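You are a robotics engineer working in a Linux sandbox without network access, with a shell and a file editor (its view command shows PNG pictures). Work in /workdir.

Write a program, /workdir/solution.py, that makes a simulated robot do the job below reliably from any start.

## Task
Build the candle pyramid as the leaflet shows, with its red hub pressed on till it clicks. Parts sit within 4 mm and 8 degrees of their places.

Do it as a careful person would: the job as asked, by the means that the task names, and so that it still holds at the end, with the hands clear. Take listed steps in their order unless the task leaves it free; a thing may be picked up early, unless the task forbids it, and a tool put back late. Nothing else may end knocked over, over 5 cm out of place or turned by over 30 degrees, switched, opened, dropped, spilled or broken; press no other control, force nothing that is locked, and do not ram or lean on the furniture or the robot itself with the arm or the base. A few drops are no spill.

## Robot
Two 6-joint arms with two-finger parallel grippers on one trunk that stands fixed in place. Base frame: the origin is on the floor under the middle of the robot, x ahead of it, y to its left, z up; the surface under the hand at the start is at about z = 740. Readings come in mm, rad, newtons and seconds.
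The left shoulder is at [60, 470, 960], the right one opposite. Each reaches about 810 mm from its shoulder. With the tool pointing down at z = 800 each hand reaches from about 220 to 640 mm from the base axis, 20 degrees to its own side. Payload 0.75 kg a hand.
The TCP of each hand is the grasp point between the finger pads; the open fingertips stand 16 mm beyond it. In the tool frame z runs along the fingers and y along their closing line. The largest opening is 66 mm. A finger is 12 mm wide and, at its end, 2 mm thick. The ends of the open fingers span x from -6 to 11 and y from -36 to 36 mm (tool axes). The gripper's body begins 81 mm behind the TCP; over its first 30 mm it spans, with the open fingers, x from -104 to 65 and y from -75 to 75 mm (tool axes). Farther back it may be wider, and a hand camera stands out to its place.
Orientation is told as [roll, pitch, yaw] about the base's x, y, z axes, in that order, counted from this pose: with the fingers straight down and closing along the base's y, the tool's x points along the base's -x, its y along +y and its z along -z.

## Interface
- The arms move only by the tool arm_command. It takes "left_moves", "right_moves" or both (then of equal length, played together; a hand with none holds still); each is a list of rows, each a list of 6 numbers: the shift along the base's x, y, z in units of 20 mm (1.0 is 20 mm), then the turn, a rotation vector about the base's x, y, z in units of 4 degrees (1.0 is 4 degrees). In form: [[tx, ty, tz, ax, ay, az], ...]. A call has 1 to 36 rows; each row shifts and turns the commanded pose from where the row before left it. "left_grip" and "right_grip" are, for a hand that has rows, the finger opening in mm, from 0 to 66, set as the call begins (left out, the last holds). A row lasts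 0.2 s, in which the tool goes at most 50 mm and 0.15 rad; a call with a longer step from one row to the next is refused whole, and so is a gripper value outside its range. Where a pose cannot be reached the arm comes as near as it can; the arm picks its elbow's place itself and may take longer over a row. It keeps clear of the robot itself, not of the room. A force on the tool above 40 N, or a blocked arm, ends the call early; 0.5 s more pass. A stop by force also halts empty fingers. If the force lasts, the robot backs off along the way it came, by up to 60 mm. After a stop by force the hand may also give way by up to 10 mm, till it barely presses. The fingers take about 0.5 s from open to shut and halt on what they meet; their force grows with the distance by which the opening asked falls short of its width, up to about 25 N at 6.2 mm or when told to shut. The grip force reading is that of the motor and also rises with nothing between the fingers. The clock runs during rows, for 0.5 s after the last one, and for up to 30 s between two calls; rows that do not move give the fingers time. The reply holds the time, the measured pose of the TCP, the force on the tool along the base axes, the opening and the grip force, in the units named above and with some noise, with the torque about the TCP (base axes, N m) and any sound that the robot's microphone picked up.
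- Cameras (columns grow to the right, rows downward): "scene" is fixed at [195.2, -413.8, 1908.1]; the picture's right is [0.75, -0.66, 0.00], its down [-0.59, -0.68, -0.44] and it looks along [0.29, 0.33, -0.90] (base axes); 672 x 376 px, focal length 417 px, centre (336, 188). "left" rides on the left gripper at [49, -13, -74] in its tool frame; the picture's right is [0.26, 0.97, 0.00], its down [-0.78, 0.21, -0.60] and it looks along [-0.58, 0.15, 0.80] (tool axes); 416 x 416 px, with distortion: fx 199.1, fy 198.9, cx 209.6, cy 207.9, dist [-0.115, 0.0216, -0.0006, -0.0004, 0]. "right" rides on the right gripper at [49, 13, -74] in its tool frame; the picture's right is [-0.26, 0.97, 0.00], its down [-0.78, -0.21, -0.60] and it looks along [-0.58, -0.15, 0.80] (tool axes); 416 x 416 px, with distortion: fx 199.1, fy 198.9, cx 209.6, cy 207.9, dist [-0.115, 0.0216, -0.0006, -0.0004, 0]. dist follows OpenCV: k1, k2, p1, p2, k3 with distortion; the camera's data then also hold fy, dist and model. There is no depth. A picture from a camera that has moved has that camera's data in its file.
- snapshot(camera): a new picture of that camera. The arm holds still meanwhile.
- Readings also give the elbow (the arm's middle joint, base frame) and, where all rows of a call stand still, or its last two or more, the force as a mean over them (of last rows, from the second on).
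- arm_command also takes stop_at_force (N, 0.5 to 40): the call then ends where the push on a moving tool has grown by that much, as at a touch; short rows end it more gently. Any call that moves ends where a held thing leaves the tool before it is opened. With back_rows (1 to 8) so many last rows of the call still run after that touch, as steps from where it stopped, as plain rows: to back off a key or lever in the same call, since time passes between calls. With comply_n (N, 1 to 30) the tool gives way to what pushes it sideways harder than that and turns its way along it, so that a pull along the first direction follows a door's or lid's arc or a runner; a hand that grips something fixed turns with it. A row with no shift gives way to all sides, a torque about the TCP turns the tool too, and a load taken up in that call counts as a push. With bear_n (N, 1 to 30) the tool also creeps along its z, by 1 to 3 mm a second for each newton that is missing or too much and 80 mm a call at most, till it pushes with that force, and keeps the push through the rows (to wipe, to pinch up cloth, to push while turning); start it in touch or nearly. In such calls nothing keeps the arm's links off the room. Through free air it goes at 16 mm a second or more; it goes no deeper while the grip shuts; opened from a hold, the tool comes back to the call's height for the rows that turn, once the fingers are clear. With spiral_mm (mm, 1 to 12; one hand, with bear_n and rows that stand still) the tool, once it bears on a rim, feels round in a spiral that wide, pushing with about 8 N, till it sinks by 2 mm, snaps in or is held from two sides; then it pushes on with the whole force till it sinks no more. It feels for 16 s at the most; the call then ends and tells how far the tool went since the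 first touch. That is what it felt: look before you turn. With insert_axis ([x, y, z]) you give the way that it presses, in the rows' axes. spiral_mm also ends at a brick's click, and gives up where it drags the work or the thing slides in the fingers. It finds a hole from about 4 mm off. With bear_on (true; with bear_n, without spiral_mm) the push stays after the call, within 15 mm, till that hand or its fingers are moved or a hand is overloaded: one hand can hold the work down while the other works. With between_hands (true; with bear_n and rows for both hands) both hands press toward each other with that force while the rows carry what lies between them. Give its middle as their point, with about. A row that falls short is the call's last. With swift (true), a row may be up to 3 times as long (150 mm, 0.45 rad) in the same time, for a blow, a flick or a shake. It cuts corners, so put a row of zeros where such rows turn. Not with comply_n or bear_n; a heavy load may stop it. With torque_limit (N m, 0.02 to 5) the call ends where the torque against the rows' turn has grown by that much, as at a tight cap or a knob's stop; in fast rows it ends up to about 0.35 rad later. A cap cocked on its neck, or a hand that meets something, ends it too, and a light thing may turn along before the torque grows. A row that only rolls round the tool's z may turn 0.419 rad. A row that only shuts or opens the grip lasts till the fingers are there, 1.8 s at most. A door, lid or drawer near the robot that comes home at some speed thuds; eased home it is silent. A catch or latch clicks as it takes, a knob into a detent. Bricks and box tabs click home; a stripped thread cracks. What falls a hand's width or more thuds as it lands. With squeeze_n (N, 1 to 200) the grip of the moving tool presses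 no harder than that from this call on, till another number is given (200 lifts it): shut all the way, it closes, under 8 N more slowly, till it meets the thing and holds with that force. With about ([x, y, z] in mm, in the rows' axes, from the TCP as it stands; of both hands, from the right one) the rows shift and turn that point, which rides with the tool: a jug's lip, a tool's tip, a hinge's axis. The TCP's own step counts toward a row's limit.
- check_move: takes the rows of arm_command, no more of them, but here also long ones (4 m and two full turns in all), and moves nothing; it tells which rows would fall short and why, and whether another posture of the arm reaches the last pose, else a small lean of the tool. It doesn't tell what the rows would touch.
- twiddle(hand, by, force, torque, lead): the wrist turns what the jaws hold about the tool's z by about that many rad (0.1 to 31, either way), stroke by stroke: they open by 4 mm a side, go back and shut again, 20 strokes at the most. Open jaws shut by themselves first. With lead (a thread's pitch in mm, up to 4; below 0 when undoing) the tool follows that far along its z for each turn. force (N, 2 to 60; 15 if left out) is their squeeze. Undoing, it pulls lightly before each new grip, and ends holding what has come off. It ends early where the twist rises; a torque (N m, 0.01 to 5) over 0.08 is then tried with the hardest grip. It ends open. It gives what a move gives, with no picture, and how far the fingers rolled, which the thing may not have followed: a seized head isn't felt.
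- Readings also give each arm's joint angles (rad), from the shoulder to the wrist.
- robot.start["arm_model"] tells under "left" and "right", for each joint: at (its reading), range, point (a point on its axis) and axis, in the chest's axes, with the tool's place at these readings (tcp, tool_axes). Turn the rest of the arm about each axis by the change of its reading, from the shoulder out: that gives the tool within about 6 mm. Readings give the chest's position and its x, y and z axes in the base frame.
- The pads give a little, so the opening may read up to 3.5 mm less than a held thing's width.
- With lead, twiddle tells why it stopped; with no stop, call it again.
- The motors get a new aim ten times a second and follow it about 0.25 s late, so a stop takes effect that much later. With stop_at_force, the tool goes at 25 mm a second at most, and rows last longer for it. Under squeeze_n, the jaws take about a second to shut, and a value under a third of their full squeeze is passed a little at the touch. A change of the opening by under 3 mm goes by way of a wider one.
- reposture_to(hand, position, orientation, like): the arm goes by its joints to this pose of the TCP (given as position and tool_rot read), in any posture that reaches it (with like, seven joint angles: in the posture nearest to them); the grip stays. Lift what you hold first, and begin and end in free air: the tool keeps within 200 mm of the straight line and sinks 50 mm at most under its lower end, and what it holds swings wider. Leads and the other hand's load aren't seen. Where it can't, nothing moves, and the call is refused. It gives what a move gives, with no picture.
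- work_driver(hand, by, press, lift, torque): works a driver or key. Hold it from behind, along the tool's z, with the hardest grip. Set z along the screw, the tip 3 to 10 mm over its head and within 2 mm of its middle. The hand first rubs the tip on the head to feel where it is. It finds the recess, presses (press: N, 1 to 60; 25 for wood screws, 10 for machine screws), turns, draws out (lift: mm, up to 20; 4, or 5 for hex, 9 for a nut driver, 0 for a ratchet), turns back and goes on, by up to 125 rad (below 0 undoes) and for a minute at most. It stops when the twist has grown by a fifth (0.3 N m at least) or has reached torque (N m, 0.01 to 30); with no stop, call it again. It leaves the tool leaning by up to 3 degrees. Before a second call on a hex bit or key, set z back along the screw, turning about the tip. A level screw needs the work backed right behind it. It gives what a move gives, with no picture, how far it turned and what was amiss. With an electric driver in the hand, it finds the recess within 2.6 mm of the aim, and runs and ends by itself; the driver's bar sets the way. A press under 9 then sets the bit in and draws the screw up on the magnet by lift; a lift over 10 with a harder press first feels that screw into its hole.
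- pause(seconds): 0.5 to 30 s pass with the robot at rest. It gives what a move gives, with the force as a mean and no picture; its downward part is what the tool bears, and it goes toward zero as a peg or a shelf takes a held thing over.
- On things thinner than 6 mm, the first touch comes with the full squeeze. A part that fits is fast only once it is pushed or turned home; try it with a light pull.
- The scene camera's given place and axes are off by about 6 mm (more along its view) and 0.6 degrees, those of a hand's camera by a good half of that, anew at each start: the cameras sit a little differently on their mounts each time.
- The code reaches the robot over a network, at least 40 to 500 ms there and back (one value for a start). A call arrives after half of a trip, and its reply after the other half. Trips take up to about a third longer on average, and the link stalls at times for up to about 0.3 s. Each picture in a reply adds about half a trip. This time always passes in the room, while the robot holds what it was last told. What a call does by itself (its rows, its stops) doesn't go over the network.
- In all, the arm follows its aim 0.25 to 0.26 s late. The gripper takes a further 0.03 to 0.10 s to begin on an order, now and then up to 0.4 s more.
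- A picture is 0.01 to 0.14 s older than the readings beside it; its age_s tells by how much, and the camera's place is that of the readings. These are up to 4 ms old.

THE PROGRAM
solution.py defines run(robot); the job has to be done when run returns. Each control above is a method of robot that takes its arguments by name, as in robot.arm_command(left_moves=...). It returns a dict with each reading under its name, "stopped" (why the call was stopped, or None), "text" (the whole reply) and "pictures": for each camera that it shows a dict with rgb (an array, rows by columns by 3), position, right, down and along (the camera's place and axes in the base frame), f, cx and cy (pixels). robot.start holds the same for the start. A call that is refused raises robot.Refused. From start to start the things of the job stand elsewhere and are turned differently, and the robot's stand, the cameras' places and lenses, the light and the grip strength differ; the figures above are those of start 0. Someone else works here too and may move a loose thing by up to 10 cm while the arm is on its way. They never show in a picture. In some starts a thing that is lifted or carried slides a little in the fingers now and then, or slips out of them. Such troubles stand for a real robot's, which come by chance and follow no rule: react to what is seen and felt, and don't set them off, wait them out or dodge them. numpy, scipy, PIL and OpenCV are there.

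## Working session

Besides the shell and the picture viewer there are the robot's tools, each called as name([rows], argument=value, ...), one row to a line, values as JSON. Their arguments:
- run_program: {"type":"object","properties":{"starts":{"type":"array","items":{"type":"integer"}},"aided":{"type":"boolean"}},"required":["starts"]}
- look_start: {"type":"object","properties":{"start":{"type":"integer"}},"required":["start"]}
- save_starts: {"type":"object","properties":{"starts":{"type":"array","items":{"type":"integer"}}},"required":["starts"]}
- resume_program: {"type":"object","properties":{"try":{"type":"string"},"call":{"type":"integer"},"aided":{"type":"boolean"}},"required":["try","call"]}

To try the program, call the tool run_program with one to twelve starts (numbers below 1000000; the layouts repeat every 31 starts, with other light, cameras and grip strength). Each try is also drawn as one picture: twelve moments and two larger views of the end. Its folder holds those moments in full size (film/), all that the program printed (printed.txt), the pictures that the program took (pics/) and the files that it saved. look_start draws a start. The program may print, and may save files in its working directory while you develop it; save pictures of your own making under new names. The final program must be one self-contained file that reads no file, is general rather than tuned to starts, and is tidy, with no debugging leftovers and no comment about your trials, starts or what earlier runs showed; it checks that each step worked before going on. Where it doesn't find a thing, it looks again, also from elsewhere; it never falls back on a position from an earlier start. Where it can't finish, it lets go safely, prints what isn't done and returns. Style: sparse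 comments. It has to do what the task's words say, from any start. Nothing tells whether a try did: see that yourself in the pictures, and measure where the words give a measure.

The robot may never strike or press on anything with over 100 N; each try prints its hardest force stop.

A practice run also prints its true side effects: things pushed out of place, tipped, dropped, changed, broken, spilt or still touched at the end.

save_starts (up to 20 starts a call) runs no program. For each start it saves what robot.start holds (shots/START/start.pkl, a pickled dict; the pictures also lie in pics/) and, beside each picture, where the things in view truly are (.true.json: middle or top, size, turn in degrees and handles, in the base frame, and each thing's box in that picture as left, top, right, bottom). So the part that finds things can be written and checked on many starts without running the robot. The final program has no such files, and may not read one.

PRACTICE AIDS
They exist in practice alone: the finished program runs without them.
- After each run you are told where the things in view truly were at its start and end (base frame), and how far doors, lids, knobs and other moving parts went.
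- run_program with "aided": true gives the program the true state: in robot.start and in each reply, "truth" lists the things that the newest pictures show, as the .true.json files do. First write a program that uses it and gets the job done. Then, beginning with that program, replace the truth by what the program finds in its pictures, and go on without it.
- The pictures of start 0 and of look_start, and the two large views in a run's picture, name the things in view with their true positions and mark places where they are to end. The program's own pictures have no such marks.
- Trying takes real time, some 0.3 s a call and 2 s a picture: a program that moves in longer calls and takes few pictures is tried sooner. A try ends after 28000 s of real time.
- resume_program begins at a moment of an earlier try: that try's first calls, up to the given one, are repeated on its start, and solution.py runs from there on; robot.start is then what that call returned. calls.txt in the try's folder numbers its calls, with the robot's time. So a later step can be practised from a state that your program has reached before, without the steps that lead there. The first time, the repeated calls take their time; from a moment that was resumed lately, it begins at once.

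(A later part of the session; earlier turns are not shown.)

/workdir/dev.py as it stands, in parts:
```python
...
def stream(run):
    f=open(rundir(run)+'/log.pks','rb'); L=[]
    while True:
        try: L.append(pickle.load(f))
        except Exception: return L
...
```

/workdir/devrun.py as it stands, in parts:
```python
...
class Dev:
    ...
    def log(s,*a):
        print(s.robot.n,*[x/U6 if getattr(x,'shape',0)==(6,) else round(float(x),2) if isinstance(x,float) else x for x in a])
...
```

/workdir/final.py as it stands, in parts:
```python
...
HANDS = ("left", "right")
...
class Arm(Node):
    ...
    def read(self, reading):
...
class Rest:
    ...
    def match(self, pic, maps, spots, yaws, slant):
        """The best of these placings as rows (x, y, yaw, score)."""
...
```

View /workdir/v/b.png

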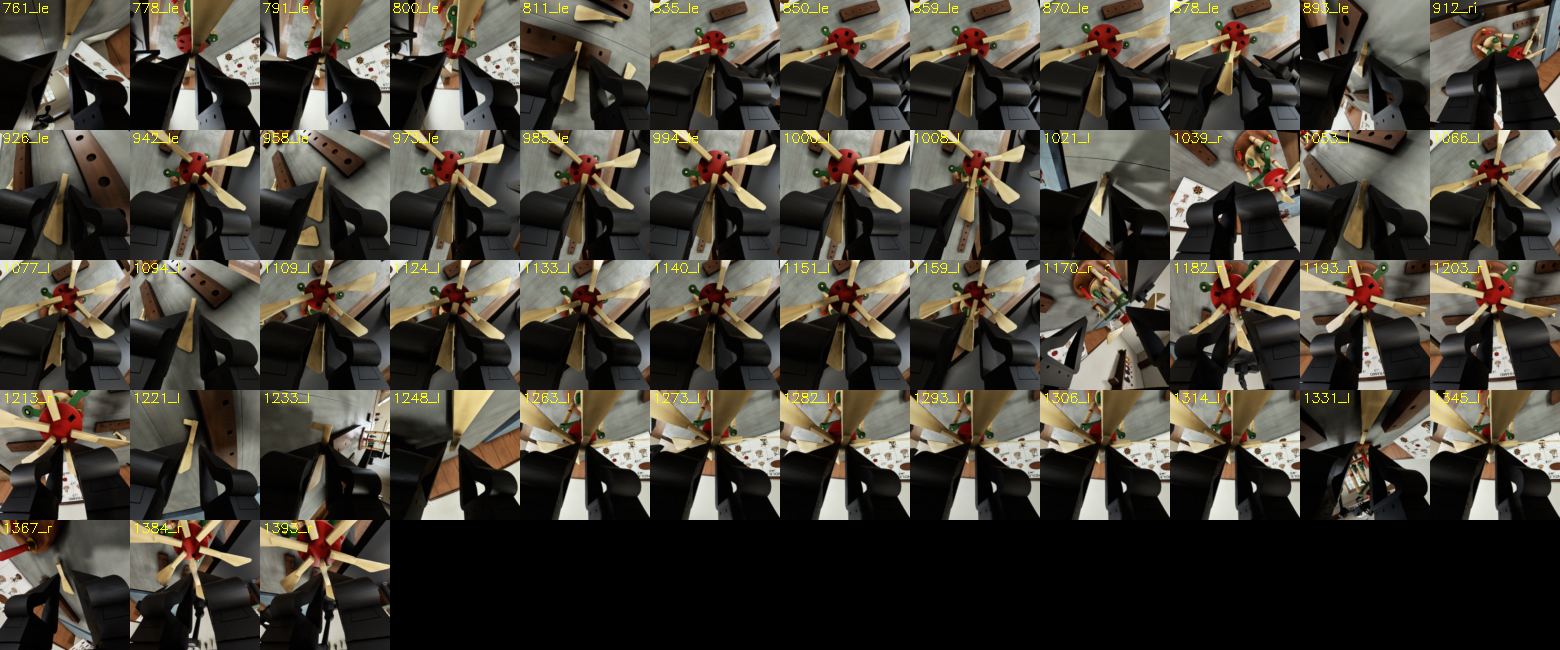

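```bash
cd /workdir && cat > t109.py <<'E'
from devrun import *
rows=[]
for run in sorted(glob.glob('runs/03[0247]_*')):
    if not os.path.exists(run+'/out.txt') or not os.path.exists(run+'/log.pks'): continue
    L=[e for e in stream(run[5:]) if e[0]!='pic']; T=open(run+'/out.txt').read().split('\n'); prev=None; att=0
    for l in T:
        m=re.match(r'(\d+) (far|over|pushed)( OFF\[.*?\])? \[(.*?)\] tilt \[(.*?)\] yaw (\S+)',l)
        if not m: continue
        n=int(m[1]); p=np.array(m[4].split(),float); t=np.array(m[5].split(),float)
        if m[2]=='far': att=0; vane=p[2]<55
        if m[2]=='pushed' and prev and prev[0]=='over' and vane:
            hand=L[n-1][1]['camera']; q=np.delete(L[n-2][2][hand+'_joint angles'],2)
            rows.append((run[5:],n,hand,att,p[2]>13.9,q,p,t,prev[1],n-prev[2])); att+=1
        prev=m[2],p,n
pickle.dump(rows,open('/tmp/vrows.pkl','wb'))
for hand in HANDS:
    for lo,hi in ((0,.6),(.6,.7),(.7,.8),(.8,.9),(.9,1.05),(1.05,1.3),(1.3,1.7),(1.7,3)):
        r=[x for x in rows if x[2]==hand and x[3]==0 and lo<=x[5][2]<hi]
        if r: print(hand,lo,hi,len(r),'miss',sum(x[4] for x in r))
for x in rows:
    if x[4] and x[3]==0: print(x[0],x[1],x[2],x[5].round(2),x[6],x[7],x[9])
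E
python t109.py
```

```text
left 0 0.6 1 miss 1
left 0.6 0.7 28 miss 15
left 0.7 0.8 52 miss 24
left 0.8 0.9 26 miss 12
left 0.9 1.05 40 miss 11
left 1.05 1.3 38 miss 8
left 1.3 1.7 22 miss 4
right 0.6 0.7 1 miss 1
right 0.8 0.9 2 miss 1
right 0.9 1.05 10 miss 2
right 1.05 1.3 22 miss 5
right 1.3 1.7 20 miss 2
right 1.7 3 6 miss 1
030_start218 633 right [ 0.95  0.48  1.11 -0.43  1.3  -2.04] [ 0.2  1.6 17.3] [ 1.  -0.4] 5
030_start218 752 left [0.87 0.69 0.76 0.14 1.13 2.76] [-1.7 -0.4 17.7] [1.1 0.4] 9
030_start218 911 right [0.73 0.46 1.17 0.03 0.94 0.09] [ 0.6 -0.9 17.7] [-2.4  0.1] 8
030_start218 1029 left [ 0.99  0.72  0.72 -0.18  1.19 -2.78] [-0.9  1.2 17.7] [0.5 0.3] 9
030_start222 675 left [ 1.12  0.75  0.65 -0.07  1.22  0.11] [ 0.8 -1.6 17.4] [ 1.4 -1. ] 8
030_start224 634 left [ 1.32  0.72  0.83 -0.69  1.09 -2.18] [-0.   1.3 17.4] [ 1.7 -0.5] 9
030_start224 709 left [1.09 0.73 0.68 0.04 1.22 2.87] [-0.6 -1.4 17.8] [1.  0.4] 7
030_start224 825 right [ 0.81  0.16  1.54  0.14  1.1  -0.36] [ 0.8 -2.3 17.2] [-2.4  1. ] 10
030_start228 973 left [0.88 0.73 0.67 0.04 1.21 0.18] [ 2.1  0.4 17.5] [ 1.3 -0.5] 5
030_start228 1035 left [ 0.87  0.76  0.6   0.04  1.29 -2.92] [ 1.   0.7 16.6] [0.6 0.1] 4
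030_start229 817 left [0.92 0.73 0.68 0.14 1.28 2.88] [ 0.5  0.4 17.7] [0.7 0.5] 4
030_start234 1178 left [ 0.97  0.68  0.91  0.34  0.7  -0.32] [ 3.2 -5.1 17.9] [6.8 0.2] 7
030_start236 631 left [ 1.2   0.5   1.16 -0.34  0.91 -2.59] [ 1.6 -1.  18.1] [ 1.6 -0.7] 7
030_start240 678 left [ 0.9   0.64  0.84  0.23  1.29 -0.59] [-0.4 -1.2 17.6] [-0.7 -0.3] 7
030_start243 728 left [0.79 0.53 0.96 0.24 1.38 2.24] [-0.3 -0.7 17.5] [1.3 1.4] 5
030_start246 738 left [ 1.14  0.6   0.93 -0.19  1.15 -2.7 ] [-0.5  0.4 16.1] [ 3.9 -0.1] 9
030_start246 830 left [1.08 0.52 1.09 0.04 0.96 0.08] [ 1.1 -2.9 16.1] [  7.3 -10.3] 4
030_start246 981 left [ 1.18  0.6   0.93 -0.28  1.16 -2.49] [-1.9  0.4 17.2] [ 1.8 -1.2] 5
030_start246 1083 left [ 1.08  0.55  1.03  0.04  1.04 -0.18] [-0.7 -1.1 18.2] [ 1.9 -0.1] 5
032_start248 857 left [ 0.85  0.44  1.18  0.21  1.08 -0.68] [ 2.8  0.8 17.6] [1.3 1.3] 8
032_start251 622 left [ 0.9   0.44  1.16  0.14  1.02 -0.31] [ 0.3  0.  14.1] [-0.  -0.4] 3
032_start251 782 left [ 0.82  0.64  0.82  0.48  1.45 -1.18] [ 1.   1.7 17.4] [ 0.2 -0.8] 8
032_start251 851 left [0.74 0.37 1.31 0.48 1.13 1.99] [ 0.4 -1.  17. ] [0.8 3.2] 5
032_start254 811 left [0.74 0.44 1.19 0.37 1.12 2.28] [-1.2 -2.1 17.1] [2.2 2.5] 7
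032_start254 886 right [0.78 0.52 1.04 0.3  1.18 2.33] [ 2.2  0.4 17.7] [ 1.3 -0.6] 7
032_start256 734 right [ 0.86  0.32  1.3  -0.19  1.31  0.97] [ 0.4  0.1 17.2] [-3.2  0.6] 8
032_start256 895 left [ 1.15  0.73  0.7  -0.24  1.22 -2.73] [ 3.6  0.8 17.6] [ 1.3 -0.3] 9
032_start261 601 right [ 0.9   0.58  0.94 -0.45  1.35  1.2 ] [-0.6 -1.2 16.7] [ 2.6 -0.3] 5
032_start261 657 left [0.82 0.75 0.65 0.32 1.25 2.65] [ 2.   3.1 17.4] [2.2 1.1] 4
032_start261 708 left [ 1.    0.72  0.69 -0.15  1.25 -2.58] [ 0.7  1.4 17.6] [ 0.8 -0.5] 4
032_start261 765 left [ 0.83  0.74  0.64  0.31  1.26 -0.55] [-2.4 -3.1 17.3] [ 0.6 -0.1] 8
032_start261 882 left [ 0.99  0.64  0.85 -0.15  1.12 -2.61] [ 0.4  0.3 14.3] [ 0.5 -0.4] 10
032_start261 995 left [0.88 0.57 0.98 0.18 0.96 2.88] [-0.2 -1.3 17.4] [1.4 0.4] 4
032_start261 1145 left [ 0.87  0.66  0.79  0.19  1.13 -0.22] [ 1.4 -0.9 17.2] [ 3.4 -0.1] 6
032_start261 1204 left [ 0.88  0.74  0.64  0.15  1.23 -0.19] [ 0.3  0.2 17.8] [ 0.9 -0.4] 5
032_start263 659 left [0.93 0.68 0.78 0.11 1.23 2.91] [-0.8 -1.7 17.5] [ 0.4 -0.1] 7
032_start263 742 left [ 1.01  0.63  0.87 -0.12  1.17 -2.8 ] [ 0.7  2.  17.6] [0.9 0.3] 4
032_start268 835 left [0.85 0.7  0.73 0.09 1.27 2.83] [ 1.9  0.2 17.8] [0.5 0.4] 5
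032_start268 922 left [0.88 0.63 0.87 0.07 1.11 2.75] [ 0.4 -1.  18.2] [ 0.8 -0.1] 4
032_start276 730 left [0.88 0.73 0.68 0.   1.17 0.07] [-0.4 -1.7 17.5] [0.8 0.4] 4
032_start276 849 left [ 0.92  0.7   0.74 -0.06  1.18 -2.93] [ 0.8 -3.2 17.5] [ 0.8 -0.8] 10
032_start284 728 left [1.05 0.7  0.77 0.11 1.16 2.77] [-0.3 -0.2 15.3] [0.6 0.2] 9
032_start286 675 left [ 1.04  0.8   0.67  0.33  0.97 -0.57] [ 0.1  0.1 15.3] [-0.3  1.7] 8
032_start286 731 left [ 1.06  0.71  0.72  0.1   1.21 -0.26] [-1.6  4.4 18.1] [1.2 0.7] 7
032_start286 804 left [ 1.16  0.71  0.72 -0.13  1.15  0.02] [-0.5  2.8 17.7] [0.6 1. ] 5
032_start286 991 left [ 1.12  0.72  0.69 -0.07  1.24  0.15] [-0.7  1.  17.2] [ 0.8 -0.4] 5
032_start289 847 left [ 0.93  0.67  0.78 -0.15  1.18  0.32] [ 2.8  1.8 17.5] [ 0.2 -0.2] 5
032_start289 960 left [ 1.09  0.38  1.33 -0.49  0.94 -2.4 ] [-0.2 -1.9 17.6] [ 2.6 -0.5] 5
032_start289 1057 left [ 0.97  0.6   0.92 -0.22  1.09  0.29] [ 0.  -1.8 17.9] [-2.  -1.4] 8
032_start296 794 left [0.85 0.73 0.7  0.22 1.23 2.71] [ 1.4  1.9 17.6] [1.1 0. ] 6
032_start296 1061 left [ 0.95  0.72  0.68 -0.04  1.25  0.15] [-0.6  1.3 17.7] [ 1.1 -0.5] 8
034_start333 796 left [ 0.93  0.56  0.96  0.27  1.24 -0.78] [ 4.  -1.4 26.4] [12.2  2.6] 10
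034_start335 908 left [ 1.01  0.76  0.76  0.49  0.94 -0.63] [ 1.4  3.9 17.5] [-0.4  1.2] 10
034_start335 995 left [1.13 0.62 0.89 0.07 1.08 2.92] [-0.8 -1.2 17.9] [1.1 0.5] 7
034_start335 1205 left [1.12 0.7  0.73 0.   1.19 0.14] [-0.9  1.2 18. ] [ 0.9 -1.4] 7
034_start339 645 left [ 0.98  0.62  1.19  1.07  0.59 -1.31] [-0.6  0.7 17.3] [-1.  -1.6] 6
034_start339 799 left [ 1.25  0.71  0.74 -0.39  1.28 -2.5 ] [-0.5 -1.1 17.5] [0.9 0.2] 6
034_start340 823 left [0.86 0.22 1.49 0.22 1.06 2.46] [ 0.6  8.1 24.8] [1.3 3.7] 10
034_start343 812 left [ 1.07  0.53  1.03 -0.27  1.15 -2.32] [ 0.5  1.2 17.4] [ 0.8 -0.6] 8
034_start345 746 right [ 0.66  0.04  1.75  0.23  0.88 -0.52] [-0.9 -1.3 17.1] [-0.2  1.2] 5
034_start345 1226 right [ 0.65  0.44  1.13  0.18  1.89 -2.55] [-0.9 -0.2 17. ] [1.4 1. ] 10
034_start352 881 left [ 0.88  0.68  0.76  0.03  1.16 -2.84] [ 2.2 -0.2 18. ] [ 1.3 -0.4] 6
034_start354 672 left [ 1.01  0.64  0.87 -0.21  1.1  -2.67] [-1.6 -0.1 17.2] [1.  0.6] 7
034_start354 768 left [0.92 0.7  0.74 0.04 1.18 0.06] [ 4.1 -4.1 16.8] [17.8 -0.7] 9
034_start354 843 right [ 0.66  0.47  1.14  0.41  1.04 -0.65] [ 2.  -0.1 17.4] [-1.3  0.9] 5
034_start354 925 left [0.9  0.68 0.78 0.13 1.13 2.93] [ 0.1 -1.7 17.7] [1.1 0.3] 8
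034_start354 1013 left [ 0.89  0.68  0.74  0.1   1.19 -0.04] [ 1.1  0.8 17.6] [ 0.9 -0.2] 7
034_start355 654 left [ 1.13  0.79  0.57 -0.29  1.38 -2.54] [-1.6 -0.5 17.4] [0.7 0.1] 5
034_start355 765 left [ 1.02  0.65  0.84 -0.08  1.12 -2.81] [ 0.1 -0.4 15.9] [ 0.1 -0.5] 5
034_start355 836 left [ 1.03  0.67  0.78 -0.09  1.16  0.37] [-0.2  1.2 17.6] [ 1.1 -0.6] 7
037_start389 726 left [ 1.02  0.69  0.8  -0.3   1.13 -2.61] [ 0.4 -0.4 17. ] [ 5.9 -1.4] 9
037_start389 808 right [ 0.83  0.73  0.66 -0.44  1.46  1.09] [-0.   1.6 17.3] [-0.5 -0.7] 7
037_start389 891 right [ 0.86  0.63  0.8  -0.24  1.5  -2.2 ] [-1.1 -1.  17.4] [5.  1.1] 8
037_start389 948 left [0.85 0.76 0.65 0.1  1.25 2.89] [ 0.7 -1.1 16.7] [ 9.1 -0.3] 7
037_start389 991 left [0.86 0.72 0.71 0.09 1.2  2.86] [-2.  -1.7 17.2] [1.2 0.2] 10
037_start391 689 left [0.96 0.65 0.84 0.32 1.31 2.4 ] [-2.9 -1.7 17.6] [1.3 0.1] 5
037_start391 814 left [ 1.02  0.51  1.11  0.26  1.02 -0.54] [ 2.8  0.2 16.1] [17.1  0.8] 6
037_start395 604 left [0.89 0.31 1.4  0.18 0.98 2.62] [ 0.1 -1.  17.5] [1.7 0.7] 7
037_start396 741 right [0.87 0.36 1.31 0.11 0.95 2.84] [ 3.4  0.7 17.2] [33.5 -4.2] 5
037_start396 862 left [ 0.98  0.58  0.96 -0.26  1.08  0.53] [ 1.2 -0.  17.6] [-0.8  0.4] 4
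037_start397 727 left [1.02 0.55 1.12 0.52 0.82 2.26] [-1.4  1.  17.6] [ 2.  -0.2] 8
037_start397 782 left [0.97 0.6  1.04 0.61 0.96 2.12] [-0.9 -0.5 17.8] [ 1.7 -0.3] 8
037_start397 878 left [1.06 0.72 0.7  0.23 1.29 2.56] [ 0.8 -1.8 18. ] [0.6 0.2] 6
037_start397 1001 left [ 1.11  0.7   0.72  0.07  1.23 -0.06] [ 2.8 -0.2 17.6] [1.8 0.2] 9
037_start401 673 left [ 1.08  0.73  0.68 -0.02  1.27  0.02] [ 0.2 -0.3 16. ] [ 0.5 -0.2] 7
037_start401 746 left [ 1.13  0.66  0.82 -0.16  1.18 -2.83] [-2.7  0.5 16.9] [0.8 0.2] 9
037_start401 885 left [1.   0.72 0.71 0.22 1.29 2.72] [-1.1 -2.9 17.9] [ 2.7 -0.1] 9
```

```bash
cd /workdir && cmp solution.py final_039.py && echo same && wc -l solution.py && python -c "import ast;ast.parse(open('solution.py').read());print('ok')" && grep -nE "open\(|pickle|imwrite|np\.save|truth|#DEV" solution.py | head; grep -c "#" solution.py; ls
```

```text
same
2779 solution.py
ok
22
__pycache__
an1.py
an2.py
an3.py
an4.py
an5.py
ba.py
basepos.py
build.py
cal_005_start0.pkl
cal_011_start5.pkl
cal_011_start7.pkl
chk.py
col.py
col_012_start62.npz
col_012_start81.npz
col_013_start109.npz
col_013_start110.npz
col_013_start113.npz
col_013_start116.npz
col_013_start97.npz
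colours.txt
cstat.py
dev.py
devrun.py
e1.py
e2.py
e3.py
e4.py
e5.py
e6.py
ed.py
endp.py
endq.py
ends.py
endv.py
ev1.py
ev2.py
ev3.py
f.sh
fa.sh
fake.py
fill.py
final.py
final_033.py
final_038.py
final_039.py
fixA.py
fixB.py
fixC.py
fixD.py
fixE.py
full.py
jl.py
jl2.py
kin.py
lay.py
lay.txt
lay2.py
lean.py
mkcal.py
mkworld.py
mont.pyc
near_014_start0.npz
near_014_start2.npz
near_015_start2.npz
near_016_start0.npz
near_016_start2.npz
near_017_start0.npz
near_017_start2.npz
near_021_start0.npz
near_022_start0.npz
o.sh
p1.py
p2.py
p3.py
p4.py
p5.py
p6.py
p7.py
p8.py
pf.py
pics
pm.py
rackpairs.pkl
rep.py
runs
sh.py
shots
sim0.py
solution.py
src
src_024
src_030
src_030b
src_032
src_032b
src_033
src_033pre
src_034
src_036
src_037
src_038
src_039
src_bak1
src_bak2
stab.py
start0
t1.py
t10.py
t100.py
t101.py
t102.py
t103.py
t104.py
t105.py
t106.py
t107.py
t108.py
t109.py
t11.py
t12.py
t13.py
t14.py
t15.py
t16.py
t17.py
t18.py
t19.py
t2.py
t20.py
t21.py
t22.py
t23.py
t24.py
t25.py
t26.py
t27.py
t28.py
t29.py
t3.py
t30.py
t31.py
t32.py
t33.py
t34.py
t35.py
t36.py
t37.py
t38.py
t39.py
t4.py
t40.py
t41.py
t42.py
t43.py
t44.py
t45.py
t46.py
t47.py
t48.py
t49.py
t5.py
t50.py
t51.py
t52.py
t53.py
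t54.py
t55.py
t56.py
t57.py
t58.py
t59.py
t6.py
t60.py
t61.py
t62.py
t63.py
t64.py
t65.py
t66.py
t67.py
t68.py
t69.py
t7.py
t70.py
t8.py
t80.py
t81.py
t82.py
t83.py
t84.py
t85.py
t86.py
t87.py
t88.py
t89.py
t9.py
t90.py
t91.py
t92.py
t93.py
t94.py
t95.py
t96.py
t97.py
t98.py
t99.py
tr.py
train.py
turns.py
v
wrap.py
xlib.py
zo.py
zz.py
```

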